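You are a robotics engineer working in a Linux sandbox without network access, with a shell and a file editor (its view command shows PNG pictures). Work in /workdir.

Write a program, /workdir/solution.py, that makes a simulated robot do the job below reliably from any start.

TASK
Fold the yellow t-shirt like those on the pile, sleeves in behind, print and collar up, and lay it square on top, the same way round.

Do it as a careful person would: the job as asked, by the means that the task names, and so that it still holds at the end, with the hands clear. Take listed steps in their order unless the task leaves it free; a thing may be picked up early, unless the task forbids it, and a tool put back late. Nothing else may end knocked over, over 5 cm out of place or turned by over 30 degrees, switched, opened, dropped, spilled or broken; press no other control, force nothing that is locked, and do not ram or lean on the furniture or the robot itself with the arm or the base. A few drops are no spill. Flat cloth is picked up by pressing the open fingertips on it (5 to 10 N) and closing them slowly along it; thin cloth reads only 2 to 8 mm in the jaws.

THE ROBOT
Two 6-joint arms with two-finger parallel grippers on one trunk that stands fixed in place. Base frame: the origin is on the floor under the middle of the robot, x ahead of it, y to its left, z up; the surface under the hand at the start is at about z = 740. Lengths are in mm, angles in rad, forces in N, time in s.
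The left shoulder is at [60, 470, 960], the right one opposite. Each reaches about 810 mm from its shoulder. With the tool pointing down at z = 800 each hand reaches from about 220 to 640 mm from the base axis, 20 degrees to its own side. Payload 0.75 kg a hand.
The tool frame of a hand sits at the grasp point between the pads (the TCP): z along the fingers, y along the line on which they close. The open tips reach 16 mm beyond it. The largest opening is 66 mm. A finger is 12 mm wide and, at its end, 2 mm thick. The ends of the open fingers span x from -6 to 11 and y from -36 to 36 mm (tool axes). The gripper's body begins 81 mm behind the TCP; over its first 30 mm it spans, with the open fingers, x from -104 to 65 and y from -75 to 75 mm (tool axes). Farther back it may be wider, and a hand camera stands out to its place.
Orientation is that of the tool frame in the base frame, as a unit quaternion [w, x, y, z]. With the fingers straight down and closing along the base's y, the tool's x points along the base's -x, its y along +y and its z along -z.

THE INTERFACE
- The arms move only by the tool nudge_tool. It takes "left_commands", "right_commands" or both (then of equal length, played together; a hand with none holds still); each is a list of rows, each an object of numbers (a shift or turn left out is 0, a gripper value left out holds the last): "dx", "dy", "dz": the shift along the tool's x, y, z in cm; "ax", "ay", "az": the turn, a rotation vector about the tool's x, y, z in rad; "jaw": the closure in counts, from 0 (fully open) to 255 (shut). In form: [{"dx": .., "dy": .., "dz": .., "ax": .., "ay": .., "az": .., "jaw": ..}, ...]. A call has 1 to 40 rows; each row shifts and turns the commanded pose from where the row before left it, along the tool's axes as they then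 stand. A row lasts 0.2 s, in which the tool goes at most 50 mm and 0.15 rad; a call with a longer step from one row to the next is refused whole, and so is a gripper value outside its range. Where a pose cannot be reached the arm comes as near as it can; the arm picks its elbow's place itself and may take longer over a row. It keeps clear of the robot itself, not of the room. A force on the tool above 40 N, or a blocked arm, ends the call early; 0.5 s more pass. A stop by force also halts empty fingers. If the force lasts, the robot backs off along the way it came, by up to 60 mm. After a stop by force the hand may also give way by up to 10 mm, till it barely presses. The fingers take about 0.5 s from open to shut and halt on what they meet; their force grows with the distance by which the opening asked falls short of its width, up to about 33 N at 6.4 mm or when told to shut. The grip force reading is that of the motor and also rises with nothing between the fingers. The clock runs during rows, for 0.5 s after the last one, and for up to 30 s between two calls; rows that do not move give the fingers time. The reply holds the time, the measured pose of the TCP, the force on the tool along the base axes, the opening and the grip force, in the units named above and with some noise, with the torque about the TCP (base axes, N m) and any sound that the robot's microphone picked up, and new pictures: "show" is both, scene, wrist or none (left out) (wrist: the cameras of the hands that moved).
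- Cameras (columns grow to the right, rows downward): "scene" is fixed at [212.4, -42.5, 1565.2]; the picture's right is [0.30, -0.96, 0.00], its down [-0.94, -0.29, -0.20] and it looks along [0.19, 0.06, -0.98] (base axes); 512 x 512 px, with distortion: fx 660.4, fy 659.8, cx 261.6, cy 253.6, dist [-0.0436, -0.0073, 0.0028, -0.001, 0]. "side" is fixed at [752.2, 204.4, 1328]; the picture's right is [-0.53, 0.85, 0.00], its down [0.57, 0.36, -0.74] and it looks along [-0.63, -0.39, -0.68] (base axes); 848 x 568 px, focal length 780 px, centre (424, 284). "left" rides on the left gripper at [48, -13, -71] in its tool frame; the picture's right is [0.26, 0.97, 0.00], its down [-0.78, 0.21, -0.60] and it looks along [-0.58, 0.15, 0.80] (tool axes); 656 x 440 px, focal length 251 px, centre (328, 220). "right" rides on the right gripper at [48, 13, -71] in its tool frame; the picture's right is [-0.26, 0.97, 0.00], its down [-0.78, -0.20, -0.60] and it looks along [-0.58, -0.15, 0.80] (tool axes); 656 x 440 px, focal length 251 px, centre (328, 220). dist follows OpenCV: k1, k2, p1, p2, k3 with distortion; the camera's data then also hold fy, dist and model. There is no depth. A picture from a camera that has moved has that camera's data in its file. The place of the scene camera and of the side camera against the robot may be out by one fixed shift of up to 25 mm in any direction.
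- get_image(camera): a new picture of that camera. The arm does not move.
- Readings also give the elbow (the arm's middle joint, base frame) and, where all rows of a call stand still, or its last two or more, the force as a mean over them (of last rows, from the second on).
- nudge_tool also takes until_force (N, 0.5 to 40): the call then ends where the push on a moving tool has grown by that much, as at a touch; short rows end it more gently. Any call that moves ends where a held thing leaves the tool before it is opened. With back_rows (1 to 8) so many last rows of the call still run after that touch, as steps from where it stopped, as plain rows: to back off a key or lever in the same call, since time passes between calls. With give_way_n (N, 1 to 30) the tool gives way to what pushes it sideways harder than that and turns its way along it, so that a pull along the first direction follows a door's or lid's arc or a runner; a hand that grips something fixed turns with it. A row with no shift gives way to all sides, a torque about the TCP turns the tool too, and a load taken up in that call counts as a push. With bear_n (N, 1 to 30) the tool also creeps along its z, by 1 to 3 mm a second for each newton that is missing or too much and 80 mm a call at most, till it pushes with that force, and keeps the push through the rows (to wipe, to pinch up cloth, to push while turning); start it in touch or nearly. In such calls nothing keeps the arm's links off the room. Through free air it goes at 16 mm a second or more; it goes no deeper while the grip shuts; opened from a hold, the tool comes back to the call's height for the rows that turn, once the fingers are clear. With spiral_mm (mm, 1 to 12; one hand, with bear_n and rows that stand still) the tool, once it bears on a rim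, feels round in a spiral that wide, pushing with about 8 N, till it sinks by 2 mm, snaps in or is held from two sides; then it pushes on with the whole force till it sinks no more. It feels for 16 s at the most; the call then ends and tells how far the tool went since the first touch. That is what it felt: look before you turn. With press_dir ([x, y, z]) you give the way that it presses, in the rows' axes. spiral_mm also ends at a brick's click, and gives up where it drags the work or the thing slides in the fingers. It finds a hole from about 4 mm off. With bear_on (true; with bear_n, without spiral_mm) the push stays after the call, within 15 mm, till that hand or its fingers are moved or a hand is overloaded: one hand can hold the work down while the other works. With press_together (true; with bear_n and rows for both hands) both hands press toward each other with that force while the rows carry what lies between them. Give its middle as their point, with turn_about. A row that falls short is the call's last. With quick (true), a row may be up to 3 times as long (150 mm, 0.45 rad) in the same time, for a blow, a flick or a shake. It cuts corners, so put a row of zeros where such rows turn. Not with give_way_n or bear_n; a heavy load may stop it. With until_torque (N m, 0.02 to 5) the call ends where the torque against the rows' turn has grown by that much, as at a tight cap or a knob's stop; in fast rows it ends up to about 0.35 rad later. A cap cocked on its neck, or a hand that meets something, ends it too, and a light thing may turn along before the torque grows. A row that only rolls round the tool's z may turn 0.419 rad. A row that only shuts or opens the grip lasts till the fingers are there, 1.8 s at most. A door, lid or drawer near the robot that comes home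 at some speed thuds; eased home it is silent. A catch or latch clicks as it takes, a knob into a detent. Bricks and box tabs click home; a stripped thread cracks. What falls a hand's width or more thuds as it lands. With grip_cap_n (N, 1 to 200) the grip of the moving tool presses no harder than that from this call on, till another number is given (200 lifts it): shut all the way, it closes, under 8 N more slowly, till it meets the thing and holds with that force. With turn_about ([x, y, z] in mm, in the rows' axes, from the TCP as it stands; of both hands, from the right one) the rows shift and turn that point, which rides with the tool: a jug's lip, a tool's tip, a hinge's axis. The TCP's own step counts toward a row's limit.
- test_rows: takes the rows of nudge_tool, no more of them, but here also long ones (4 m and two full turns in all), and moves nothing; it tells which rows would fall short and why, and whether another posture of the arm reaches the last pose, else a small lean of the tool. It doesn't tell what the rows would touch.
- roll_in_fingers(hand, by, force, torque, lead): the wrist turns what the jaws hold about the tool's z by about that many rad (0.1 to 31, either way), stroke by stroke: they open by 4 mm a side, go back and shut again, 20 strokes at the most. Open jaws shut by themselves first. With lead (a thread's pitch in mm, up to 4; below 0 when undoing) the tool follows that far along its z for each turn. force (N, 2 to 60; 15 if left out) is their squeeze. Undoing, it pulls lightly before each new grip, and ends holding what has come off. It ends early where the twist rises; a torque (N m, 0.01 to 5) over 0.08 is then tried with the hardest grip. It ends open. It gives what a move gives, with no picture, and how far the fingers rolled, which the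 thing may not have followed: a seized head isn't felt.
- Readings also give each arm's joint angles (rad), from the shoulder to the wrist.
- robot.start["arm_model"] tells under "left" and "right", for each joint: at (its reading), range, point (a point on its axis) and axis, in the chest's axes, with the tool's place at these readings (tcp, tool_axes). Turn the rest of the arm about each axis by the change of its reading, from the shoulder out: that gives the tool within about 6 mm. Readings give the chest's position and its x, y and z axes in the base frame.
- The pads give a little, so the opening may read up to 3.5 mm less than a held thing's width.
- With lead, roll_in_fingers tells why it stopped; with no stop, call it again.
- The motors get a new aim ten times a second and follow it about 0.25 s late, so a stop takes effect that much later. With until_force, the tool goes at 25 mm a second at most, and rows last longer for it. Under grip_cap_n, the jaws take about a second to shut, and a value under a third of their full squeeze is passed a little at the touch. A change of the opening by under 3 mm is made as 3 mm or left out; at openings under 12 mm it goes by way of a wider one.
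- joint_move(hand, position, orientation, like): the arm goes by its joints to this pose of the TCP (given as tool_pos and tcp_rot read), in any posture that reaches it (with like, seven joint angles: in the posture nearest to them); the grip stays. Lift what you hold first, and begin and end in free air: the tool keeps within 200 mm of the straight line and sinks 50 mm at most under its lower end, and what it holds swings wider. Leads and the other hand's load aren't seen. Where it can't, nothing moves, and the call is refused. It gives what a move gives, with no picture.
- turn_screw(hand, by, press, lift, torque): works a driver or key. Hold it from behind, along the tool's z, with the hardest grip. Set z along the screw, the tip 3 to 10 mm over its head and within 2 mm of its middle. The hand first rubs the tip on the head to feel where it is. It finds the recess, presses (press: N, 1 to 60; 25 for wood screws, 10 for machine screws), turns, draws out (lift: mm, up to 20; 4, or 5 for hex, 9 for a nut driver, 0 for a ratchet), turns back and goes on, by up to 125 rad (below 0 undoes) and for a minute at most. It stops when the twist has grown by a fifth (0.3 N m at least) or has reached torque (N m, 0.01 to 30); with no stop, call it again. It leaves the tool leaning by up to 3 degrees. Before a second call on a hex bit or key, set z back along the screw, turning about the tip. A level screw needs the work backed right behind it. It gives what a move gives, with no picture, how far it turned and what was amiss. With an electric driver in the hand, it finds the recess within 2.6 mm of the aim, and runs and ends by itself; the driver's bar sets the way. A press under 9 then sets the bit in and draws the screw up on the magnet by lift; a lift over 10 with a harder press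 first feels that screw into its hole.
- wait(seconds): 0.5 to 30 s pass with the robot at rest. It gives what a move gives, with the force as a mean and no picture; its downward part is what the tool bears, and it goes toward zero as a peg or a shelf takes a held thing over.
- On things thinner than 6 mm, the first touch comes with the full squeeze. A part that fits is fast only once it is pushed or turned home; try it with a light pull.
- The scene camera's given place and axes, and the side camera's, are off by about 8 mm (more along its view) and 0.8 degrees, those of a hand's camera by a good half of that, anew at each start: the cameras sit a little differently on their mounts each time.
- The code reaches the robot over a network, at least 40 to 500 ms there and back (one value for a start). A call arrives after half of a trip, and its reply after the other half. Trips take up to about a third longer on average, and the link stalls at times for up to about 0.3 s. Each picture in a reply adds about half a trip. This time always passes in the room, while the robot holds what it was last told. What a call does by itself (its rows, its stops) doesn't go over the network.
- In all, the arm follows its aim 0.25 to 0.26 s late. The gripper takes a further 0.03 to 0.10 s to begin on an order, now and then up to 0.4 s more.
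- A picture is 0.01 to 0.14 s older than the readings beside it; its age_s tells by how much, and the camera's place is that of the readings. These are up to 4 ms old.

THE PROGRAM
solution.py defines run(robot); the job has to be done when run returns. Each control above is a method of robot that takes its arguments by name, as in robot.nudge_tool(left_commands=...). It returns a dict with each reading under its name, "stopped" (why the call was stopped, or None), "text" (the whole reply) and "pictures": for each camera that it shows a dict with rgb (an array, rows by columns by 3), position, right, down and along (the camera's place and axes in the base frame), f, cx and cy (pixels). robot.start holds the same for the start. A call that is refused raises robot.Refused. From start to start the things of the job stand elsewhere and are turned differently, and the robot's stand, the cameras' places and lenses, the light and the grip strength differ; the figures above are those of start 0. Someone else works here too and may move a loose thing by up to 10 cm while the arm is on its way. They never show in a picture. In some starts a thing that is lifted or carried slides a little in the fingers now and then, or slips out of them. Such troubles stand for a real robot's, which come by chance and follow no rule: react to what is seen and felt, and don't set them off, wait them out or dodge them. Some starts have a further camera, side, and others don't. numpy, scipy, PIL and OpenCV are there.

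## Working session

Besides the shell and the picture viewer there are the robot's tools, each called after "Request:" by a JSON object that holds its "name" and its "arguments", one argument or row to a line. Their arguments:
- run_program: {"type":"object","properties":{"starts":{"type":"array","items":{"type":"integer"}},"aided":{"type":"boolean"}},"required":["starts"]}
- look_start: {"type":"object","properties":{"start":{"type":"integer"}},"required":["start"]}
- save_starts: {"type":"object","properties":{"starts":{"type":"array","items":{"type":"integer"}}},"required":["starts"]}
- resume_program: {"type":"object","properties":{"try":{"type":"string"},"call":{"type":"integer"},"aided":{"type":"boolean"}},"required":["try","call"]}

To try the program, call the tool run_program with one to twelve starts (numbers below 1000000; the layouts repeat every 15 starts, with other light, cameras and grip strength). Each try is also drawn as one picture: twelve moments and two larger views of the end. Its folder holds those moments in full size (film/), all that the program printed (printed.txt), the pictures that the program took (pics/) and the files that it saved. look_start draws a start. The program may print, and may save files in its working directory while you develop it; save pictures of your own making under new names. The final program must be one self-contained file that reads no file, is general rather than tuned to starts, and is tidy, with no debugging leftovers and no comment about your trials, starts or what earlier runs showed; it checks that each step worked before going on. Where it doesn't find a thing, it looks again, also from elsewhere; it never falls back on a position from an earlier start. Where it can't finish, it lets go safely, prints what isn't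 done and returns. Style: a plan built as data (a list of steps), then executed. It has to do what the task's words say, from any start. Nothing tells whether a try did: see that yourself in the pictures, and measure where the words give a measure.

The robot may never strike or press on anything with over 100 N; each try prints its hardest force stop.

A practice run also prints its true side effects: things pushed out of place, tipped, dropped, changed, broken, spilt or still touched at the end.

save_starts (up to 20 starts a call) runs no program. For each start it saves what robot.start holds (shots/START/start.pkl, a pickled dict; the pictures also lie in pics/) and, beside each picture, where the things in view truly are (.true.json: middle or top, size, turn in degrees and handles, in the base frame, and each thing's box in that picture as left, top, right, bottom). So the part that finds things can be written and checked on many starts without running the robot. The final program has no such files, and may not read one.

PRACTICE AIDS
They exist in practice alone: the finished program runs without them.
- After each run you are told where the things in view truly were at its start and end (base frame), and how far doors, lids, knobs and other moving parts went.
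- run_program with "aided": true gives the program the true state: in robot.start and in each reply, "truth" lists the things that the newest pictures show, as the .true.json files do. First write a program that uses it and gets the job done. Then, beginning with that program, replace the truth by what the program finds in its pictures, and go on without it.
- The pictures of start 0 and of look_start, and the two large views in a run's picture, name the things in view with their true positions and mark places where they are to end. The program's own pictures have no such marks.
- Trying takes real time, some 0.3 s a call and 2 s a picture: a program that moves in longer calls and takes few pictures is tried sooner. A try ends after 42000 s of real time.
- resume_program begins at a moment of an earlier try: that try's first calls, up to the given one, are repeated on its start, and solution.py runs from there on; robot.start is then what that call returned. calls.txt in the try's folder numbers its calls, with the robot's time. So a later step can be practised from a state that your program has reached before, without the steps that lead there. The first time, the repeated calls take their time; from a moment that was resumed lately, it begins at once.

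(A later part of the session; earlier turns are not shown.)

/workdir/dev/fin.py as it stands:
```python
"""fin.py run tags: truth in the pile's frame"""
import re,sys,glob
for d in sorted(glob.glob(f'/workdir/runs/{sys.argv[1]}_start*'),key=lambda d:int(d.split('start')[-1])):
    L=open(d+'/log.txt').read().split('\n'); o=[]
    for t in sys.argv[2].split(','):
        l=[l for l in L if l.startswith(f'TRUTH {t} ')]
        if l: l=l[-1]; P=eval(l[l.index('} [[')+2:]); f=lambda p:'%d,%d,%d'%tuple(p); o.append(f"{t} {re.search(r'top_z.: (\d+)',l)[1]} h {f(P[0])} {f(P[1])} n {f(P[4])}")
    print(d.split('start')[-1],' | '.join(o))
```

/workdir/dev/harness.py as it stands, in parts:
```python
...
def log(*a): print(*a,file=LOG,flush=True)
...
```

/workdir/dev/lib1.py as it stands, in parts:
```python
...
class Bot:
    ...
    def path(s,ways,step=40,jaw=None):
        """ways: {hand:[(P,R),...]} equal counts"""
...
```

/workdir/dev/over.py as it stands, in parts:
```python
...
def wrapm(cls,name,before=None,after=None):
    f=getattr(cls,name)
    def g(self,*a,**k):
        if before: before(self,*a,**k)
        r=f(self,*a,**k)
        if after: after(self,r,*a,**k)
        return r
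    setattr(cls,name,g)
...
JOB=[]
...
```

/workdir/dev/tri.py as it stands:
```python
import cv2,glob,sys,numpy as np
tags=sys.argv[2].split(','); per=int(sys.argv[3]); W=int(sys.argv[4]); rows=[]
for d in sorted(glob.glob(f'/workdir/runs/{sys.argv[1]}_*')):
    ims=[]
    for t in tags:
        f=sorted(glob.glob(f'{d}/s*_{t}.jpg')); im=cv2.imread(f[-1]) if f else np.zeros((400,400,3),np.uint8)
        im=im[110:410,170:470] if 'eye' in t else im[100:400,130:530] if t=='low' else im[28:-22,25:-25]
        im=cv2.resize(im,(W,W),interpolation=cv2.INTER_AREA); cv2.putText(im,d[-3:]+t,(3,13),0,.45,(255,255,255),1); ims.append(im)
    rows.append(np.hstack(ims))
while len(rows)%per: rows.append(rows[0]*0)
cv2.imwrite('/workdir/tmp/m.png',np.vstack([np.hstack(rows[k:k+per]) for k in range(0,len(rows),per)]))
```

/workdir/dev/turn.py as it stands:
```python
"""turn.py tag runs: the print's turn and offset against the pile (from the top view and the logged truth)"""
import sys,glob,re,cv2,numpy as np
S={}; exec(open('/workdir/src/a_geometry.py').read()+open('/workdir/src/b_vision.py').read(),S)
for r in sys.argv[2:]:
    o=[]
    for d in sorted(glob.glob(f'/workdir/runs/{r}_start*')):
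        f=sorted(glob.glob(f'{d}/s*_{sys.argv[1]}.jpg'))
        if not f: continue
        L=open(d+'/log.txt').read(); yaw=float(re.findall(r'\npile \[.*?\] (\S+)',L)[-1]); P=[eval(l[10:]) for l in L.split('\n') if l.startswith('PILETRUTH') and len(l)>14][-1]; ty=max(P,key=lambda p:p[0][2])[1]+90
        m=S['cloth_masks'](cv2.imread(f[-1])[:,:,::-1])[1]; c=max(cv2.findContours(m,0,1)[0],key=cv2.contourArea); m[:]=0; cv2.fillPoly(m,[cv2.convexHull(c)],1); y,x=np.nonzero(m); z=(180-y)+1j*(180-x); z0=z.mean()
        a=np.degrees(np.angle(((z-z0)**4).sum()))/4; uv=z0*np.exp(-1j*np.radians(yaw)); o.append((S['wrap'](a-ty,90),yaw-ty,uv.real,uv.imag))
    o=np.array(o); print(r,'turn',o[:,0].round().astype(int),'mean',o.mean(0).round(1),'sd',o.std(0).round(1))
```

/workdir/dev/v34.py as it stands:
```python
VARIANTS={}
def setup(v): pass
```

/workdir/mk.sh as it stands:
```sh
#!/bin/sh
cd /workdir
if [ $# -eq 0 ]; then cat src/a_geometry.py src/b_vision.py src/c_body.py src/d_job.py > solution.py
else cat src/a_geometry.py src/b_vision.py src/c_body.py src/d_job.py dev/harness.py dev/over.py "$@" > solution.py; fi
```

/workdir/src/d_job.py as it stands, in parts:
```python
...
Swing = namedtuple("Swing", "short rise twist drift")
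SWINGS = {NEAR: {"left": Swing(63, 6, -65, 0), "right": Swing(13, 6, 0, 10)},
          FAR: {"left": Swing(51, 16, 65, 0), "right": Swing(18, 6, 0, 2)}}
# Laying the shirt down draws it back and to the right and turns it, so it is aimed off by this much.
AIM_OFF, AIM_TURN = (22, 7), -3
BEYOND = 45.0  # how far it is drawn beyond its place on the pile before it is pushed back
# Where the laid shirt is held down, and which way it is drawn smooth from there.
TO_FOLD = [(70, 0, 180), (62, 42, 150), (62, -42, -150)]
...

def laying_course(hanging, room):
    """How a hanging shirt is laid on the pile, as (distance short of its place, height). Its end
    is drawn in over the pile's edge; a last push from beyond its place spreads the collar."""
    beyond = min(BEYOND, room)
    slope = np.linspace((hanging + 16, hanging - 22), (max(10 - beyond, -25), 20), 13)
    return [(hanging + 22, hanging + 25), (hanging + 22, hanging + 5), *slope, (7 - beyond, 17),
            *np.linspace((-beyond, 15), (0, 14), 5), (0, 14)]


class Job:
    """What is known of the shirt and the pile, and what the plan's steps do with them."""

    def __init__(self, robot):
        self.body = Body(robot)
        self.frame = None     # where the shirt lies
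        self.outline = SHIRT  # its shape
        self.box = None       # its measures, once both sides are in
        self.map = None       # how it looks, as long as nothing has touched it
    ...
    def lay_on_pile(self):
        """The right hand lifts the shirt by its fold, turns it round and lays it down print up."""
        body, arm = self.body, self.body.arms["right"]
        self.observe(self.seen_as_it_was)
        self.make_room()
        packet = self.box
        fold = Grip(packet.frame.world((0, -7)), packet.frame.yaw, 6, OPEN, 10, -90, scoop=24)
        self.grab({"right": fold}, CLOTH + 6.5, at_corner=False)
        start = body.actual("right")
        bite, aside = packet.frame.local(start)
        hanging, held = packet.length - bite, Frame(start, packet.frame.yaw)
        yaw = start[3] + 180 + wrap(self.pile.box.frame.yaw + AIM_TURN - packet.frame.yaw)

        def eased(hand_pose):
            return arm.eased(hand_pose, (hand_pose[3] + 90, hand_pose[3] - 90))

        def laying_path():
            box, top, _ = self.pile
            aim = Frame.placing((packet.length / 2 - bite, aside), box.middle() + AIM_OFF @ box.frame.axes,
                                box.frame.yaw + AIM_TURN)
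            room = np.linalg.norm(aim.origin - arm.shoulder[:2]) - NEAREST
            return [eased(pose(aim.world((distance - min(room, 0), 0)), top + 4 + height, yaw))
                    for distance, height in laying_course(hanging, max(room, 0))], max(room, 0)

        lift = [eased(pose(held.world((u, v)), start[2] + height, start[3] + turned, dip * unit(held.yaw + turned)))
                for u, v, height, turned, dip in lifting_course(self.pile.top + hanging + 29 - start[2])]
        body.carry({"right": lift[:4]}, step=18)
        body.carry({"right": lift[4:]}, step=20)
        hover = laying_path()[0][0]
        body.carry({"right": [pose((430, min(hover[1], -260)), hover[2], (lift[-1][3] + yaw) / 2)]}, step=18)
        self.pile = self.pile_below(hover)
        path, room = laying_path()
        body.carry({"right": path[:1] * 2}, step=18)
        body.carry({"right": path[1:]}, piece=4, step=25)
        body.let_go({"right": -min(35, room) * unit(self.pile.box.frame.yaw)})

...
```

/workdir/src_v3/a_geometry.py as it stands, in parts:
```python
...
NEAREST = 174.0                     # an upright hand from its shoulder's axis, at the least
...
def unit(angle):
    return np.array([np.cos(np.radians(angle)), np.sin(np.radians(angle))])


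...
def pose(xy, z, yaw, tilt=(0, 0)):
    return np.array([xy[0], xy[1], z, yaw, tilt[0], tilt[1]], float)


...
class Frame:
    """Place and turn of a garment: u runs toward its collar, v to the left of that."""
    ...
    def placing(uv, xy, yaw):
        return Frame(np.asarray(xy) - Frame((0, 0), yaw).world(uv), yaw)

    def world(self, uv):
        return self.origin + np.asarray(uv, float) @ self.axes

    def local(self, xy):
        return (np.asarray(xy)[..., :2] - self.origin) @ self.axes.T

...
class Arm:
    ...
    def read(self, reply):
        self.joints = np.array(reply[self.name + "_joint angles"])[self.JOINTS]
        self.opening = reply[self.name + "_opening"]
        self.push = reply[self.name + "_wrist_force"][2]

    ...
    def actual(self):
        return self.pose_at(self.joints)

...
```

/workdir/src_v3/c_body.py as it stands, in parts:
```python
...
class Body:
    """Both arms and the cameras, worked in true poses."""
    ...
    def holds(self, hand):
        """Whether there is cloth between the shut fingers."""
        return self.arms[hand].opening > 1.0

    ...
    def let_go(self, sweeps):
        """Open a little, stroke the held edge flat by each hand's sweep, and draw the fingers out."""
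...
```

View /workdir/tmp/m.png

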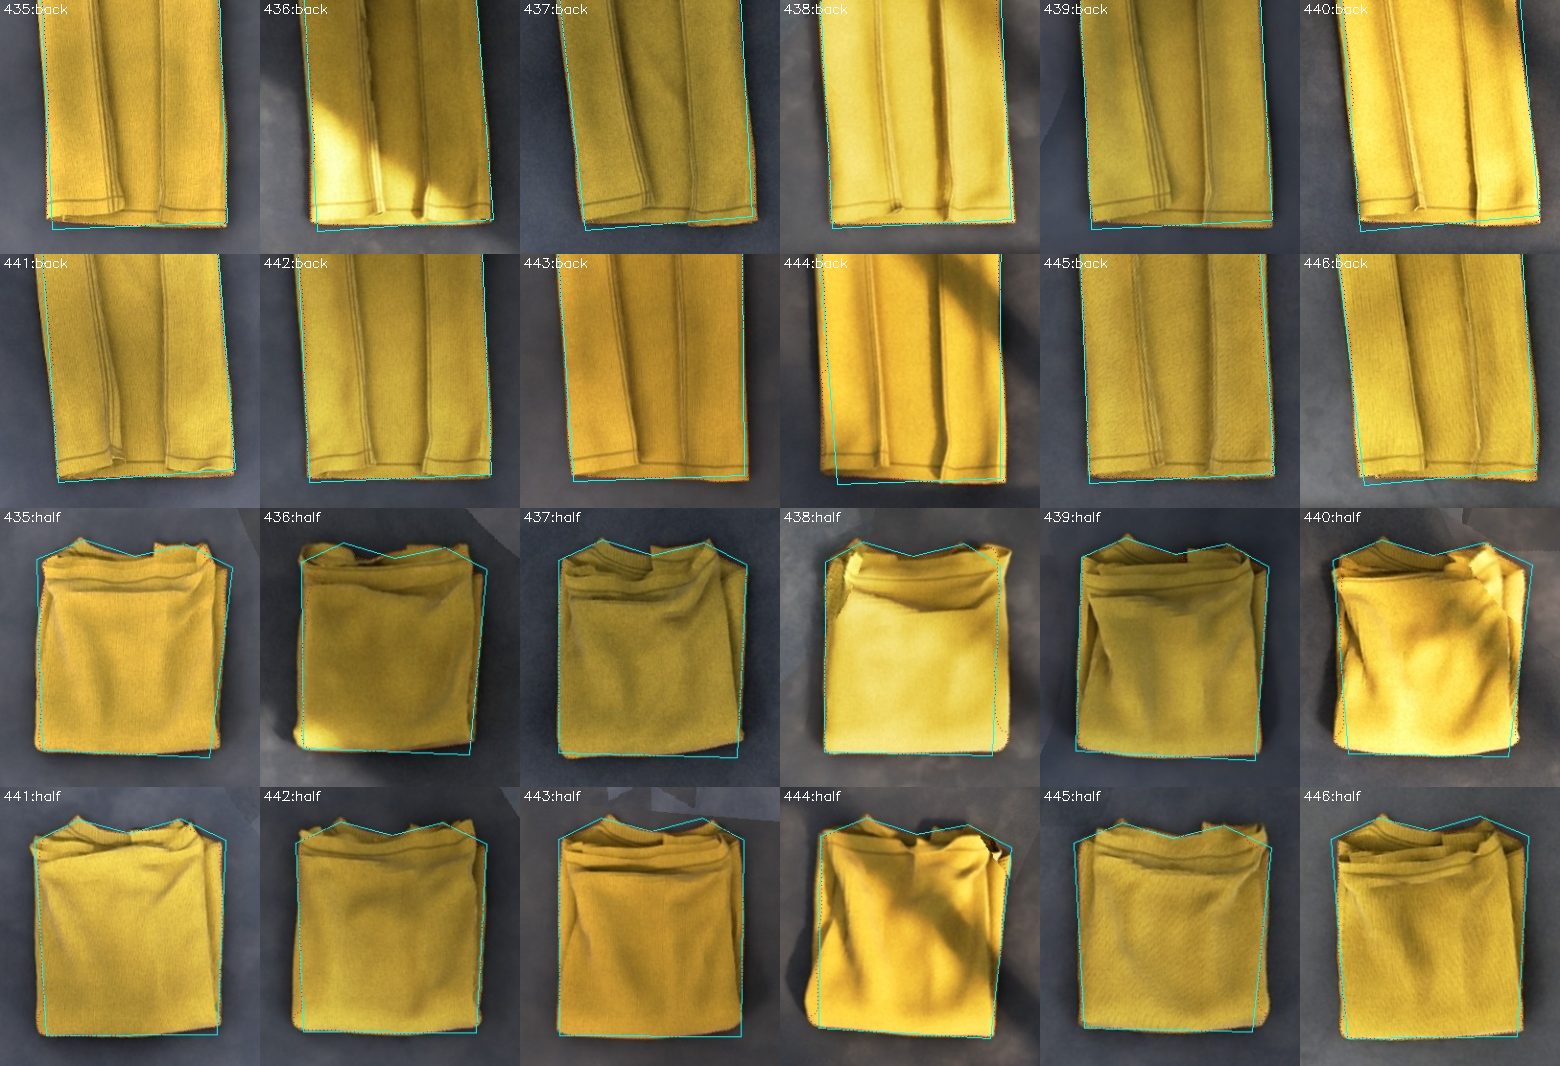

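```bash
cd /workdir; python3 - <<'E'
def sub(f,a,b):
    s=open(f).read(); assert s.count(a)==1,(a,s.count(a)); open(f,'w').write(s.replace(a,b))
J='/workdir/src/d_job.py'
sub(J,'''# Laying the shirt down draws it back and to the right and turns it, so it is aimed off by this much.
AIM_OFF, AIM_TURN = (22, 7), -3
BEYOND = 45.0  # how far it is drawn beyond its place on the pile before it is pushed back
''','''# Laying the shirt down draws it to the right and turns it, so it is aimed off by this much.
AIM_ASIDE, AIM_TURN = 5.0, -2.0
''')
s=open(J).read(); a=s.index('def laying_course'); b=s.index('class Job')
s=s[:a]+'''def laying_course(hanging):
    """How a hanging shirt is laid on the pile, as (distance short of its place, height). Its end
    is drawn in over the pile's edge; a last push from beyond its place spreads the collar."""
    down = [(hanging + 44, hanging + 25), (hanging + 44, hanging + 5)]
    slope = np.linspace((hanging + 38, hanging - 22), (-3, 20), 13)
    return [*down, *slope, (-14, 17), *np.linspace((-21, 15), (28, 14), 5), (28, 14)]


'''+s[b:]
a=s.index('        def laying_path'); b=s.index('        lift = [eased')
s=s[:a]+'''        def laying_path():
            box, top, _ = self.pile
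            aim = Frame.placing((packet.length / 2 - bite, aside), box.frame.world((box.length / 2, AIM_ASIDE)),
                                box.frame.yaw + AIM_TURN)
            room = np.linalg.norm(aim.origin - arm.shoulder[:2]) - NEAREST
            return [eased(pose(aim.world((max(distance, -room), 0)), top + 4 + height, yaw))
                    for distance, height in laying_course(hanging)]

'''+s[b:]
open(J,'w').write(s)
sub(J,"hover = laying_path()[0][0]","hover = laying_path()[0]")
sub(J,"path, room = laying_path()","path = laying_path()")
sub(J,'''        body.let_go({"right": -min(35, room) * unit(self.pile.box.frame.yaw)})''','''        room = np.linalg.norm(path[-1][:2] - arm.shoulder[:2]) - NEAREST
        body.let_go({"right": -np.clip(room, 0, 35) * unit(self.pile.box.frame.yaw)})''')
sub(J,"packet.frame.world((0, -7))","packet.frame.world((0, -4))")
sub(J,'"right": Swing(13, 6, 0, 10)','"right": Swing(0, 6, 0, 12)')
sub(J,'"right": Swing(18, 6, 0, 2)','"right": Swing(13, 6, 0, 2)')
E
./mk.sh dev/v34.py;  (NW=9 OMP_NUM_THREADS=1 python3 dev/fake.py 5 > tmp/f1.txt 2>&1 &  NW=9 OMP_NUM_THREADS=1 python3 dev/fake.py 8 > tmp/f2.txt 2>&1; wait); cat tmp/f1.txt tmp/f2.txt | grep -v "short', [6-9],\|short', 13" | cut -c1-170; grep -h "CHECK back" runs/040*/log.txt | cut -d')' -f3- | tr '\n' ' '
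```

```text
5 time 410 warnings 4
8 time 410 warnings 4
 [450.9 177.6   2.6]  [450.9 172.   -4.7]  [446.8 179.3  11.8]  [447.1 180.2   1. ]  [450.  179.8  -0.7]  [447.8 177.9  -1.3]  [444.9 175.8  -1.2]  [449.  183.6   1.9]  [448.1 183.5  11.7]  [454.1 180.2  17.1]  [448.6 180.   -4.3]  [447.9 183.5  10.4] 
```

Request:
{"name": "run_program", "arguments": {
  "starts": [450,451,453,454,455,456,457,458,459,462,463,464],
  "aided": true
}}

```text
start 450: the program ran to its end; ended at 589 s after 365 calls; force stops 0; side effects: none; picture: runs/041_start450/film.png
truly, at the start (base frame, mm): yellow t-shirt middle [450.0, 47.0, 742.0], its own corners (two of the hem, then the upper outer ends) [[217.0, -118.0, 742.0], [220.0, 215.0, 742.0], [567.0, 298.0, 743.0], [563.0, -207.0, 743.0]], the middle of its top edge [653.0, 45.0, 742.0], 100% lying open; folded yellow t-shirt middle [393.0, -441.0, 792.0], turned -79.0 degrees; folded yellow t-shirt middle [405.0, -435.0, 771.0], turned -78.0 degrees; folded yellow t-shirt middle [398.0, -431.0, 750.0], turned -81.0 degrees
truly, at the end (base frame, mm): yellow t-shirt middle [386.0, -439.0, 812.0], its own corners (two of the hem, then the upper outer ends) [[465.0, -356.0, 808.0], [501.0, -520.0, 755.0], [414.0, -384.0, 828.0], [415.0, -471.0, 812.0]], the middle of its top edge [461.0, -402.0, 804.0], 31% lying open; folded yellow t-shirt middle [393.0, -441.0, 792.0], turned -79.0 degrees; folded yellow t-shirt middle [405.0, -435.0, 771.0], turned -78.0 degrees; folded yellow t-shirt middle [398.0, -431.0, 750.0], turned -81.0 degrees

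start 451: the program ran to its end; ended at 526 s after 356 calls; force stops 0; side effects: none; picture: runs/041_start451/film.png
truly, at the start (base frame, mm): yellow t-shirt middle [427.0, -38.0, 742.0], its own corners (two of the hem, then the upper outer ends) [[200.0, -210.0, 742.0], [192.0, 123.0, 742.0], [536.0, 217.0, 743.0], [548.0, -288.0, 743.0]], the middle of its top edge [630.0, -33.0, 742.0], 100% lying open; folded yellow t-shirt middle [373.0, -454.0, 792.0], turned -113.0 degrees; folded yellow t-shirt middle [380.0, -459.0, 771.0], turned -112.0 degrees; folded yellow t-shirt middle [376.0, -449.0, 750.0], turned -114.0 degrees
truly, at the end (base frame, mm): yellow t-shirt middle [359.0, -442.0, 815.0], its own corners (two of the hem, then the upper outer ends) [[473.0, -454.0, 808.0], [437.0, -506.0, 813.0], [401.0, -419.0, 826.0], [363.0, -489.0, 823.0]], the middle of its top edge [461.0, -488.0, 818.0], 27% lying open; folded yellow t-shirt middle [373.0, -454.0, 792.0], turned -113.0 degrees; folded yellow t-shirt middle [380.0, -459.0, 771.0], turned -112.0 degrees; folded yellow t-shirt middle [376.0, -449.0, 750.0], turned -114.0 degrees

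start 453: the program ran to its end; ended at 543 s after 347 calls; force stops 0; side effects: none; picture: runs/041_start453/film.png
truly, at the start (base frame, mm): yellow t-shirt middle [462.0, 153.0, 742.0], its own corners (two of the hem, then the upper outer ends) [[279.0, -65.0, 742.0], [196.0, 257.0, 742.0], [511.0, 426.0, 743.0], [636.0, -63.0, 743.0]], the middle of its top edge [658.0, 204.0, 742.0], 100% lying open; folded yellow t-shirt middle [412.0, -341.0, 792.0], turned -100.0 degrees; folded yellow t-shirt middle [421.0, -351.0, 771.0], turned -99.0 degrees; folded yellow t-shirt middle [416.0, -345.0, 750.0], turned -101.0 degrees
truly, at the end (base frame, mm): yellow t-shirt middle [399.0, -336.0, 816.0], its own corners (two of the hem, then the upper outer ends) [[505.0, -315.0, 807.0], [480.0, -401.0, 806.0], [446.0, -306.0, 829.0], [412.0, -381.0, 819.0]], the middle of its top edge [511.0, -359.0, 804.0], 28% lying open; folded yellow t-shirt middle [412.0, -341.0, 792.0], turned -100.0 degrees; folded yellow t-shirt middle [421.0, -351.0, 771.0], turned -99.0 degrees; folded yellow t-shirt middle [416.0, -345.0, 750.0], turned -101.0 degrees

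start 454: the program ran to its end; ended at 523 s after 347 calls; force stops 0; side effects: none; picture: runs/041_start454/film.png
truly, at the start (base frame, mm): yellow t-shirt middle [470.0, 106.0, 742.0], its own corners (two of the hem, then the upper outer ends) [[233.0, -53.0, 742.0], [244.0, 280.0, 742.0], [593.0, 354.0, 743.0], [576.0, -150.0, 743.0]], the middle of its top edge [673.0, 99.0, 742.0], 100% lying open; folded yellow t-shirt middle [351.0, -304.0, 792.0], turned -88.0 degrees; folded yellow t-shirt middle [364.0, -303.0, 771.0], turned -87.0 degrees; folded yellow t-shirt middle [357.0, -300.0, 750.0], turned -89.0 degrees
truly, at the end (base frame, mm): yellow t-shirt middle [349.0, -310.0, 815.0], its own corners (two of the hem, then the upper outer ends) [[461.0, -226.0, 810.0], [462.0, -353.0, 809.0], [371.0, -274.0, 823.0], [366.0, -360.0, 813.0]], the middle of its top edge [457.0, -309.0, 804.0], 28% lying open; folded yellow t-shirt middle [351.0, -304.0, 792.0], turned -88.0 degrees; folded yellow t-shirt middle [364.0, -303.0, 771.0], turned -87.0 degrees; folded yellow t-shirt middle [357.0, -300.0, 750.0], turned -89.0 degrees

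start 455: the program ran to its end; ended at 627 s after 348 calls; force stops 0; side effects: none; picture: runs/041_start455/film.png
truly, at the start (base frame, mm): yellow t-shirt middle [414.0, -38.0, 742.0], its own corners (two of the hem, then the upper outer ends) [[180.0, -201.0, 742.0], [185.0, 132.0, 742.0], [533.0, 212.0, 743.0], [525.0, -292.0, 743.0]], the middle of its top edge [617.0, -41.0, 742.0], 100% lying open; folded yellow t-shirt middle [323.0, -475.0, 792.0], turned -89.0 degrees; folded yellow t-shirt middle [336.0, -475.0, 771.0], turned -88.0 degrees; folded yellow t-shirt middle [328.0, -472.0, 750.0], turned -90.0 degrees
truly, at the end (base frame, mm): yellow t-shirt middle [318.0, -480.0, 815.0], its own corners (two of the hem, then the upper outer ends) [[417.0, -440.0, 808.0], [394.0, -566.0, 803.0], [348.0, -443.0, 829.0], [342.0, -523.0, 811.0]], the middle of its top edge [431.0, -462.0, 804.0], 29% lying open; folded yellow t-shirt middle [323.0, -475.0, 792.0], turned -89.0 degrees; folded yellow t-shirt middle [336.0, -475.0, 771.0], turned -88.0 degrees; folded yellow t-shirt middle [328.0, -472.0, 750.0], turned -90.0 degrees

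start 456: the program ran to its end; ended at 609 s after 353 calls; force stops 0; side effects: none; picture: runs/041_start456/film.png
truly, at the start (base frame, mm): yellow t-shirt middle [427.0, -68.0, 742.0], its own corners (two of the hem, then the upper outer ends) [[196.0, -235.0, 742.0], [195.0, 98.0, 742.0], [542.0, 185.0, 743.0], [542.0, -320.0, 743.0]], the middle of its top edge [630.0, -68.0, 742.0], 100% lying open; folded yellow t-shirt middle [437.0, -528.0, 792.0], turned -115.0 degrees; folded yellow t-shirt middle [444.0, -531.0, 771.0], turned -114.0 degrees; folded yellow t-shirt middle [440.0, -522.0, 750.0], turned -117.0 degrees
truly, at the end (base frame, mm): yellow t-shirt middle [432.0, -531.0, 815.0], its own corners (two of the hem, then the upper outer ends) [[522.0, -542.0, 808.0], [506.0, -599.0, 819.0], [476.0, -522.0, 822.0], [436.0, -582.0, 812.0]], the middle of its top edge [519.0, -572.0, 805.0], 27% lying open; folded yellow t-shirt middle [437.0, -528.0, 792.0], turned -115.0 degrees; folded yellow t-shirt middle [443.0, -531.0, 771.0], turned -114.0 degrees; folded yellow t-shirt middle [440.0, -522.0, 750.0], turned -117.0 degrees

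start 457: the program ran to its end; ended at 579 s after 385 calls; force stops 0; side effects: none; picture: runs/041_start457/film.png
truly, at the start (base frame, mm): yellow t-shirt middle [436.0, 70.0, 742.0], its own corners (two of the hem, then the upper outer ends) [[205.0, -97.0, 742.0], [204.0, 236.0, 742.0], [550.0, 323.0, 743.0], [552.0, -182.0, 743.0]], the middle of its top edge [639.0, 71.0, 742.0], 100% lying open; folded yellow t-shirt middle [334.0, -373.0, 792.0], turned -111.0 degrees; folded yellow t-shirt middle [342.0, -379.0, 771.0], turned -110.0 degrees; folded yellow t-shirt middle [338.0, -370.0, 750.0], turned -113.0 degrees
truly, at the end (base frame, mm): yellow t-shirt middle [333.0, -363.0, 815.0], its own corners (two of the hem, then the upper outer ends) [[439.0, -350.0, 809.0], [411.0, -428.0, 806.0], [373.0, -330.0, 828.0], [342.0, -419.0, 811.0]], the middle of its top edge [445.0, -392.0, 804.0], 27% lying open; folded yellow t-shirt middle [334.0, -373.0, 792.0], turned -111.0 degrees; folded yellow t-shirt middle [342.0, -379.0, 771.0], turned -110.0 degrees; folded yellow t-shirt middle [338.0, -370.0, 750.0], turned -113.0 degrees
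!! ['follow', 'follow', 'move'] stopped in row 6 (right hand): the held thing left the tool; the commanded pose is now the
Broke off the step 'fold the far side and sleeve in': the cloth slipped out of the fingers.

start 458: the program ran to its end; ended at 647 s after 384 calls; force stops 0; side effects: none; picture: runs/041_start458/film.png
truly, at the start (base frame, mm): yellow t-shirt middle [439.0, 106.0, 742.0], its own corners (two of the hem, then the upper outer ends) [[205.0, -57.0, 742.0], [211.0, 276.0, 742.0], [559.0, 356.0, 743.0], [549.0, -149.0, 743.0]], the middle of its top edge [642.0, 102.0, 742.0], 100% lying open; folded yellow t-shirt middle [465.0, -332.0, 792.0], turned -69.0 degrees; folded yellow t-shirt middle [476.0, -333.0, 771.0], turned -68.0 degrees; folded yellow t-shirt middle [469.0, -328.0, 750.0], turned -70.0 degrees
truly, at the end (base frame, mm): yellow t-shirt middle [451.0, -334.0, 817.0], its own corners (two of the hem, then the upper outer ends) [[538.0, -266.0, 812.0], [541.0, -367.0, 813.0], [479.0, -293.0, 836.0], [489.0, -372.0, 826.0]], the middle of its top edge [546.0, -293.0, 810.0], 27% lying open; folded yellow t-shirt middle [465.0, -333.0, 792.0], turned -69.0 degrees; folded yellow t-shirt middle [476.0, -333.0, 771.0], turned -68.0 degrees; folded yellow t-shirt middle [469.0, -328.0, 750.0], turned -70.0 degrees
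!! ['follow', 'follow', 'move'] stopped in row 6 (right hand): the held thing left the tool; the commanded pose is now the
Broke off the step 'fold the far side and sleeve in': the cloth slipped out of the fingers.

start 459: the program ran to its end; ended at 627 s after 358 calls; force stops 0; side effects: none; picture: runs/041_start459/film.png
truly, at the start (base frame, mm): yellow t-shirt middle [429.0, 23.0, 742.0], its own corners (two of the hem, then the upper outer ends) [[181.0, -117.0, 742.0], [217.0, 214.0, 742.0], [569.0, 261.0, 742.0], [515.0, -240.0, 743.0]], the middle of its top edge [631.0, 1.0, 742.0], 100% lying open; folded yellow t-shirt middle [339.0, -400.0, 792.0], turned -69.0 degrees; folded yellow t-shirt middle [350.0, -401.0, 771.0], turned -68.0 degrees; folded yellow t-shirt middle [342.0, -396.0, 750.0], turned -70.0 degrees
truly, at the end (base frame, mm): yellow t-shirt middle [335.0, -405.0, 815.0], its own corners (two of the hem, then the upper outer ends) [[399.0, -299.0, 809.0], [440.0, -422.0, 807.0], [358.0, -352.0, 828.0], [372.0, -436.0, 813.0]], the middle of its top edge [440.0, -359.0, 804.0], 29% lying open; folded yellow t-shirt middle [339.0, -400.0, 792.0], turned -69.0 degrees; folded yellow t-shirt middle [350.0, -401.0, 771.0], turned -68.0 degrees; folded yellow t-shirt middle [342.0, -396.0, 750.0], turned -70.0 degrees

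start 462: the program ran to its end; ended at 493 s after 348 calls; force stops 0; side effects: none; picture: runs/041_start462/film.png
truly, at the start (base frame, mm): yellow t-shirt middle [437.0, 91.0, 742.0], its own corners (two of the hem, then the upper outer ends) [[192.0, -55.0, 742.0], [222.0, 277.0, 742.0], [574.0, 331.0, 743.0], [525.0, -169.0, 742.0]], the middle of its top edge [639.0, 72.0, 742.0], 100% lying open; folded yellow t-shirt middle [352.0, -349.0, 792.0], turned -84.0 degrees; folded yellow t-shirt middle [365.0, -345.0, 771.0], turned -83.0 degrees; folded yellow t-shirt middle [358.0, -342.0, 750.0], turned -86.0 degrees
truly, at the end (base frame, mm): yellow t-shirt middle [347.0, -352.0, 814.0], its own corners (two of the hem, then the upper outer ends) [[444.0, -292.0, 807.0], [436.0, -422.0, 823.0], [376.0, -305.0, 827.0], [373.0, -395.0, 811.0]], the middle of its top edge [456.0, -324.0, 806.0], 29% lying open; folded yellow t-shirt middle [352.0, -349.0, 792.0], turned -84.0 degrees; folded yellow t-shirt middle [365.0, -345.0, 771.0], turned -83.0 degrees; folded yellow t-shirt middle [358.0, -342.0, 750.0], turned -86.0 degrees

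start 463: the program ran to its end; ended at 598 s after 383 calls; force stops 0; side effects: none; picture: runs/041_start463/film.png
truly, at the start (base frame, mm): yellow t-shirt middle [431.0, 71.0, 742.0], its own corners (two of the hem, then the upper outer ends) [[184.0, -71.0, 742.0], [217.0, 260.0, 742.0], [571.0, 311.0, 743.0], [520.0, -191.0, 743.0]], the middle of its top edge [633.0, 51.0, 742.0], 100% lying open; folded yellow t-shirt middle [359.0, -326.0, 792.0], turned -75.0 degrees; folded yellow t-shirt middle [371.0, -323.0, 771.0], turned -74.0 degrees; folded yellow t-shirt middle [364.0, -318.0, 750.0], turned -77.0 degrees
truly, at the end (base frame, mm): yellow t-shirt middle [351.0, -331.0, 816.0], its own corners (two of the hem, then the upper outer ends) [[445.0, -267.0, 812.0], [450.0, -328.0, 810.0], [362.0, -273.0, 828.0], [385.0, -364.0, 817.0]], the middle of its top edge [457.0, -291.0, 811.0], 26% lying open; folded yellow t-shirt middle [359.0, -326.0, 792.0], turned -75.0 degrees; folded yellow t-shirt middle [371.0, -323.0, 771.0], turned -74.0 degrees; folded yellow t-shirt middle [364.0, -318.0, 750.0], turned -77.0 degrees
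!! ['follow', 'follow', 'move'] stopped in row 3 (right hand): the held thing left the tool; the commanded pose is now the
Broke off the step 'fold the far side and sleeve in': the cloth slipped out of the fingers.

start 464: the program ran to its end; ended at 509 s after 352 calls; force stops 0; side effects: none; picture: runs/041_start464/film.png
truly, at the start (base frame, mm): yellow t-shirt middle [462.0, 153.0, 742.0], its own corners (two of the hem, then the upper outer ends) [[276.0, -63.0, 742.0], [198.0, 261.0, 742.0], [515.0, 425.0, 743.0], [632.0, -65.0, 743.0]], the middle of its top edge [659.0, 201.0, 742.0], 100% lying open; folded yellow t-shirt middle [461.0, -300.0, 792.0], turned -97.0 degrees; folded yellow t-shirt middle [471.0, -308.0, 771.0], turned -96.0 degrees; folded yellow t-shirt middle [465.0, -303.0, 750.0], turned -99.0 degrees
truly, at the end (base frame, mm): yellow t-shirt middle [448.0, -303.0, 815.0], its own corners (two of the hem, then the upper outer ends) [[564.0, -225.0, 810.0], [527.0, -402.0, 811.0], [491.0, -276.0, 829.0], [463.0, -354.0, 807.0]], the middle of its top edge [553.0, -324.0, 804.0], 29% lying open; folded yellow t-shirt middle [461.0, -300.0, 792.0], turned -97.0 degrees; folded yellow t-shirt middle [471.0, -308.0, 771.0], turned -96.0 degrees; folded yellow t-shirt middle [465.0, -303.0, 750.0], turned -99.0 degrees
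```

```bash
cd /workdir; python3 dev/turn.py mid 041; python3 dev/fin.py 041 back,half,end,mid | sed 's/ [0-9]* h//g'; python3 dev/tri.py 041 half,end,mid 3 175
```

```text
041 turn [11  3  0  0  5 -1  6  4  3  7  3 -1] mean [  3.4   0.8 -27.   -0.1] sd [3.6 0.7 5.8 6.8]
450 back 5,-31,762 28,17,757 n 433,-13,742 | half 212,-27,749 201,33,746 n 219,-6,742 | end 204,69,807 207,-100,755 n 190,24,804 | mid 203,69,808 207,-99,755 n 190,24,804
451 back -1,-17,758 12,1,756 n 425,-9,742 | half 204,-18,745 182,44,745 n 198,0,742 | end 199,29,808 188,-31,815 n 207,-5,817 | mid 199,30,808 185,-32,813 n 200,-6,818
453 back -2,-24,751 9,19,758 n 423,-15,742 | half 205,-27,744 193,43,747 n 212,-5,742 | end 198,31,807 182,-54,804 n 212,-10,804 | mid 196,32,807 184,-57,806 n 209,-11,804
454 back 1,-20,758 18,17,756 n 425,-16,742 | half 217,-47,745 204,37,750 n 205,-7,742 | end 224,71,808 217,-56,809 n 219,-10,803 | mid 223,71,810 216,-56,809 n 214,-12,804
455 back 0,-19,758 31,14,774 n 428,-19,742 | half 205,-5,744 186,35,755 n 213,-4,742 | end 207,32,807 181,-93,803 n 225,6,803 | mid 207,32,808 180,-93,803 n 221,10,804
456 back 2,-21,754 19,20,757 n 428,-11,742 | half 211,-18,745 195,30,745 n 212,0,742 | end 197,23,807 208,-33,819 n 208,-5,806 | mid 198,24,808 207,-35,819 n 208,-5,805
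457 back 4,-21,750 11,10,757 n 426,-12,742 | half 206,-17,745 189,41,747 n 212,-6,742 | end 202,53,808 203,-29,806 n 223,13,803 | mid 202,53,809 202,-30,806 n 222,16,804
458 back 3,-14,758 17,4,756 n 427,-17,742 | half 211,-18,744 168,59,751 n 210,-10,742 | end 202,28,812 172,-65,814 n 196,-1,807 | mid 203,30,812 170,-65,813 n 201,2,810
459 back 0,-26,761 10,9,756 n 426,-15,742 | half 188,-15,744 177,58,749 n 211,-6,742 | end 197,69,808 191,-57,807 n 217,2,804 | mid 198,71,809 189,-58,807 n 213,0,804
462 back -2,-23,759 24,7,753 n 427,-19,742 | half 213,-13,744 155,77,754 n 206,-6,742 | end 208,43,808 188,-82,821 n 220,10,809 | mid 207,43,807 182,-85,823 n 215,10,806
463 back 2,-13,757 17,15,756 n 427,-2,742 | half 212,-6,744 192,36,744 n 204,3,742 | end 214,38,812 203,-21,810 n 222,10,812 | mid 214,38,812 203,-22,810 n 219,12,811
464 back 7,-14,759 18,18,760 n 429,-11,742 | half 209,-23,746 194,51,752 n 210,3,742 | end 208,85,810 192,-93,813 n 209,-13,804 | mid 208,86,810 189,-94,811 n 207,-14,804
```

View /workdir/tmp/m.png

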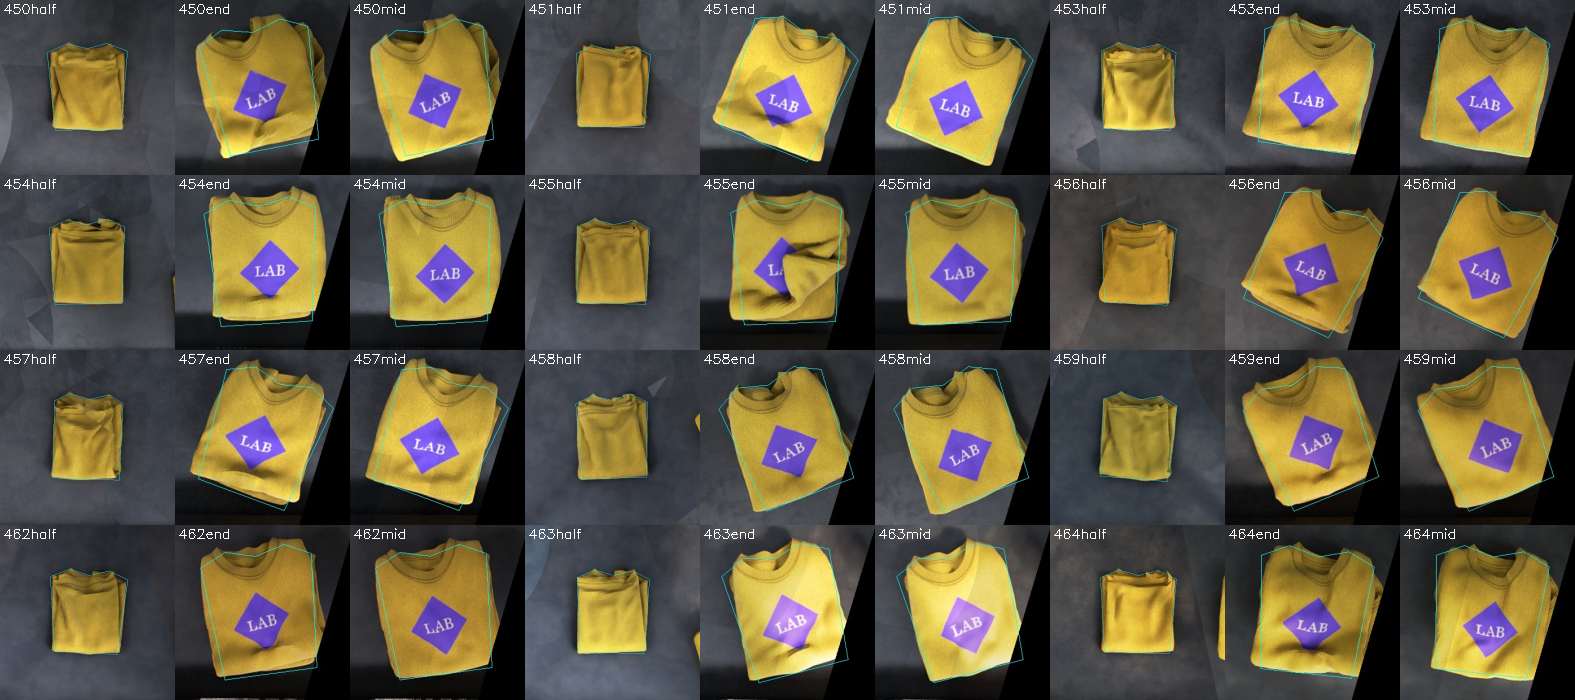

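```bash
cd /workdir; cat dev/air.py | head -30; grep -A45 "STEP end" runs/041_start450/log.txt | cut -c1-250 | tail -34
```

```text
"""air.py run: the picture taken while the shirt hangs"""
import sys,glob,re,cv2,numpy as np
rows=[]
for d in sorted(glob.glob(f'/workdir/runs/{sys.argv[1]}_start*'),key=lambda d:int(d.split('start')[-1])):
    L=open(d+'/log.txt').read(); L=L[L.rindex('STEP end'):L.rindex('TRUTH F2')]; ns=[int(x) for x in re.findall(r'^#(\d+)',L,re.M)]
    gap=[a+1 for a,b in zip(ns,ns[1:]) if b-a==2][0]
    calls=[int(l.split()[0]) for l in open(d+'/calls.txt') if 'get_image' in l]; pics=sorted(glob.glob(d+'/pics/*.png'))
    f=pics[len(pics)-len(calls)+calls.index(gap)]
    im=cv2.resize(cv2.imread(f),(390,262),interpolation=cv2.INTER_AREA); cv2.putText(im,d.split('start')[-1],(3,13),0,.5,(255,255,255),1); rows.append(im)
while len(rows)%4: rows.append(rows[0]*0)
cv2.imwrite('/workdir/tmp/m2.png',np.vstack([np.hstack(rows[k:k+4]) for k in range(0,len(rows),4)]))
#264 t=398 w=4691 follow>follow>move r [435.9   5.2 846.2 -80.   14.3   1.1] e[ -1.8  -1.1 -22.7] Fz-3.4 o5.1
#265 t=401 w=4746 follow>follow>move r [442.5 -76.4 980.2 -42.2   1.4   1.8] e[  2.1   3.9 -17.6] Fz-3.9 o5.1
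#266 t=403 w=4768 follow>follow>move r [ 435.2 -149.  1006.7  -25.1   -1.    -0.2] e[  2.7   6.3 -13.1] Fz1.8 o5.1
#267 t=406 w=4845 follow>follow>move r [ 428.2 -419.  1003.8   36.7   -1.     0.6] e[  0.9   5.  -11.5] Fz1.3 o5.1
#268 t=409 w=4904 follow>follow>move r [ 542.2 -453.3 1014.3   98.    -0.9    1. ] e[-2.1  4.4 -9.4] Fz-3.8 o5.1
#269 t=410 w=4919 follow>follow>move r [ 544.8 -453.2 1012.1   98.1   -0.9    1. ] e[-2.4  3.9 -9.5] Fz-4.5 o5.1
  patch Patch(middle=array([ 351. , -443.9]), area=np.float64(4760.0), turn=np.float64(10.544160648233023))
#271 t=411 w=4948 follow>follow>move r [ 549.  -420.7 1005.2   98.5   -0.3    1. ] e[ 1.4  0.9 -6.5] Fz1.1 o5.1
#272 t=412 w=4963 follow>follow>move r [ 546.1 -418.5  995.6   98.3   -1.2    0.9] e[  2.3   0.1 -13.1] Fz1.0 o5.1
#273 t=414 w=4997 follow>follow>move r [ 503.3 -420.5  933.3   98.2   -1.3    0.8] e[  2.5   3.8 -12.2] Fz-0.6 o5.1
#274 t=416 w=5038 follow>follow>move r [ 429.2 -431.2  890.1   98.6   -0.9    0.9] e[ 0.7  8.1 -9.2] Fz-1.4 o5.1
#275 t=417 w=5072 follow>follow>move r [ 358.6 -445.9  844.1   98.5   -0.7    0.8] e[ 0.5  9.  -6.8] Fz-1.8 o5.1
#276 t=419 w=5110 follow>follow>move r [ 308.6 -454.4  816.8   98.5    0.3    1. ] e[ 4.2  9.9 -4.1] Fz0.3 o5.1
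#277 t=420 w=5145 follow>follow>move r [ 343.8 -451.8  812.8   98.4   -0.7    0.9] e[-5.3  5.7 -4.3] Fz6.9 o5.1
#278 t=421 w=5167 follow>follow>move r [ 353.2 -448.9  813.1   98.4   -0.6    0.8] e[-5.4  4.4 -4.2] Fz6.9 o5.1
TRUTH F2 calls 278 {'centre': [400.0, -435.0, 818.0], 'top_z': 870.0, 'lies_open': 0.22} [[204.0, 68.0, 807.0], [204.0, -108.0, 758.0], [150.0, 49.0, 830.0], [136.0, -36.0, 809.0], [188.0, 24.0, 804.0]]
#279 t=423 w=5202 lay_on_pile>g>let_go r [ 325.8 -450.7  813.5   98.5   -0.6    0.7] e[ 1.6  9.3 -6.8] Fz-1.8 o21.7
#280 t=424 w=5224 g>let_go>move r [ 320.  -451.4  860.2   98.5   -1.2    1. ] e[ -4.2   8.6 -10.1] Fz-2.6 o21.5
  patch Patch(middle=array([ 381.7, -436. ]), area=np.float64(5376.0), turn=np.float64(22.656972692470244))
  patch Patch(middle=array([ 368.1, -435.9]), area=np.float64(4408.0), turn=np.float64(23.659724232095318))
  box [207.9 211.9  32.7]
  pile_in (array([ 389. , -445.3]), -73.7, 825)
TRUTH end calls 302 {'centre': [390.0, -439.0, 814.0], 'top_z': 854.0, 'lies_open': 0.29} [[204.0, 69.0, 807.0], [207.0, -100.0, 755.0], [151.0, 49.0, 829.0], [136.0, -35.0, 812.0], [190.0, 24.0, 804.0]]
PILETRUTH [([393.0, -441.0, 792.0], -79.0), ([405.0, -435.0, 771.0], -78.0), ([398.0, -431.0, 750.0], -81.0)]
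CHECK end True (array([480. ,  12.9]), 0.7) [231.3 194.9  21.1]
SHOWN end 0.92
STEP mid
#304 t=472 w=5277 follow>follow>move r [ 375.6 -465.7  881.9  -46.6    0.2    1. ] e[ 1.   9.  -2.9] Fz2.5 o19.8
#305 t=473 w=5279 follow>follow>move r [ 377.1 -469.7  847.   -46.5    0.3    1.1] e[ 1.5  7.9 -2.9] Fz3.3 o19.8
#306 t=474 w=5280 follow>follow>move r [ 377.  -469.7  846.3  -46.5    0.4    1.1] e[ 1.8  6.7 -3.6] Fz2.9 o19.8
#307 t=476 w=5281 follow>follow>move r [ 337.1 -429.7  839.4  -46.7   -0.5    0.9] e[ 0.6  5.2 -7.5] Fz-1.5 o19.8
#308 t=478 w=5300 follow>follow>move r [ 288.9 -375.   839.9  -46.8   -0.2    0.6] e[ 2.2  4.6 -5.8] Fz-1.9 o19.8
#309 t=480 w=5312 follow>follow>move r [ 274.4 -360.8  837.3  -46.7   -0.4    0.6] e[ 2.1  4.7 -5.5] Fz-1.4 o19.8
#310 t=481 w=5319 brush>shift>move r [ 267.8 -364.4  894.2  -47.    -0.9    0.2] e[-4.4  1.1 -8.6] Fz-3.7 o19.8
```

```bash
cd /workdir; cat > dev/v42.py <<'E'
VARIANTS={}
def setup(v): pass
def lifting_course(height):
    return [(0,0,10,0,10),(0,0,30,0,8),(-5,0,60,0,5),(-25,0,100,0,0),(-55,0,140,0,0),(-85,0,175,0,0),(-100,0,205,0,0),(-100,-5,215,0,0),(-95,-45,230,10,0),(-50,-170,height,50,0)]
def _hang(b,r,paths,*a,**k):
    j=JOB[0]
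    if getattr(j,'tag','')=='end' and list(paths)==['right'] and b.holds('right') and b.arms['right'].opening<15:
        p=b.actual('right'); t=[t for t in b.robot.truth or [] if t['name']=='yellow t-shirt']
        if t: P=np.array(t[0]['own_corners']+[t[0]['neck'],t[0]['centre']]); log('HANG',p[:4].round().astype(int).tolist(),np.c_[Frame(p,p[3]-90).local(P),P[:,2]-p[2]].round().astype(int).tolist())
wrapm(Body,'play',None,_hang)
_carry=Body.carry
def carry(b,paths,**k):
    if JOB[0].tag=='end' and k.get('step')==20: k['piece']=3
    _carry(b,paths,**k)
Body.carry=carry
E
./mk.sh dev/v42.py;  (NW=9 OMP_NUM_THREADS=1 python3 dev/fake.py 5 > tmp/f1.txt 2>&1 &  NW=9 OMP_NUM_THREADS=1 python3 dev/fake.py 4 > tmp/f2.txt 2>&1; wait); cat tmp/f1.txt tmp/f2.txt | cut -c1-170; grep -a -B1 HANG tmp/fake/log.txt | grep -a "^#" | head -8 | cut -c1-130
```

```text
5 time 412 warnings 4
    ('left', 'short', 7, ((570.0), (250.0), (820.0), (-120.0), (-0.0), (0.0)))
    ('right', 'short', 13, ((560.0), (-70.0), (770.0), (90.0), (-0.0), (20.0)))
    ('right', 'short', 8, ((550.0), (-70.0), (770.0), (90.0), (-0.0), (20.0)))
    ('right', 'short', 8, ((560.0), (-70.0), (780.0), (90.0), (0.0), (20.0)))
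4 time 402 warnings 4
    ('left', 'short', 6, ((570.0), (250.0), (820.0), (-120.0), (-0.0), (0.0)))
    ('right', 'short', 13, ((560.0), (-70.0), (770.0), (90.0), (-0.0), (20.0)))
    ('right', 'short', 8, ((550.0), (-70.0), (770.0), (90.0), (-0.0), (20.0)))
    ('right', 'short', 8, ((560.0), (-70.0), (780.0), (90.0), (0.0), (30.0)))
#231 t=243 w=5938 grab>pinch>g r [423.8   3.2 752.5 -89.4  10.2   0.3] e[-0.3 -0.4  0. ] Fz9 o3
#232 t=245 w=5938 follow>move>g r [418.6   3.  812.5 -89.4  11.2   0.3] e[-0.5 -0.6 -0. ] Fz9 o3
#233 t=246 w=5938 follow>move>g r [398.7   2.8 852.4 -89.4   8.2   0.3] e[-0.7 -0.8 -0.1] Fz9 o3
#234 t=248 w=5938 follow>move>g r [338.5   2.  927.3 -89.4   2.2   0.2] e[-1.  -1.  -0.3] Fz9 o3
#235 t=249 w=5938 follow>move>g r [329.1 -43.1 982.3 -79.4   0.2   0.2] e[-1.2 -1.2 -0.5] Fz9 o3
#236 t=251 w=5938 follow>move>g r [ 375.7 -167.5  999.1  -39.4    0.2    0.2] e[-1.4 -1.3 -0.8] Fz9 o3
#237 t=255 w=5938 follow>move>g r [ 429.8 -468.8  998.5   25.1    0.2    0.2] e[-1.6 -1.4 -1.7] Fz9 o3
#238 t=258 w=5938 follow>move>g r [ 478.4 -503.8 1009.4   89.5    0.2    0.2] e[-1.6 -1.4 -1.6] Fz9 o3
```

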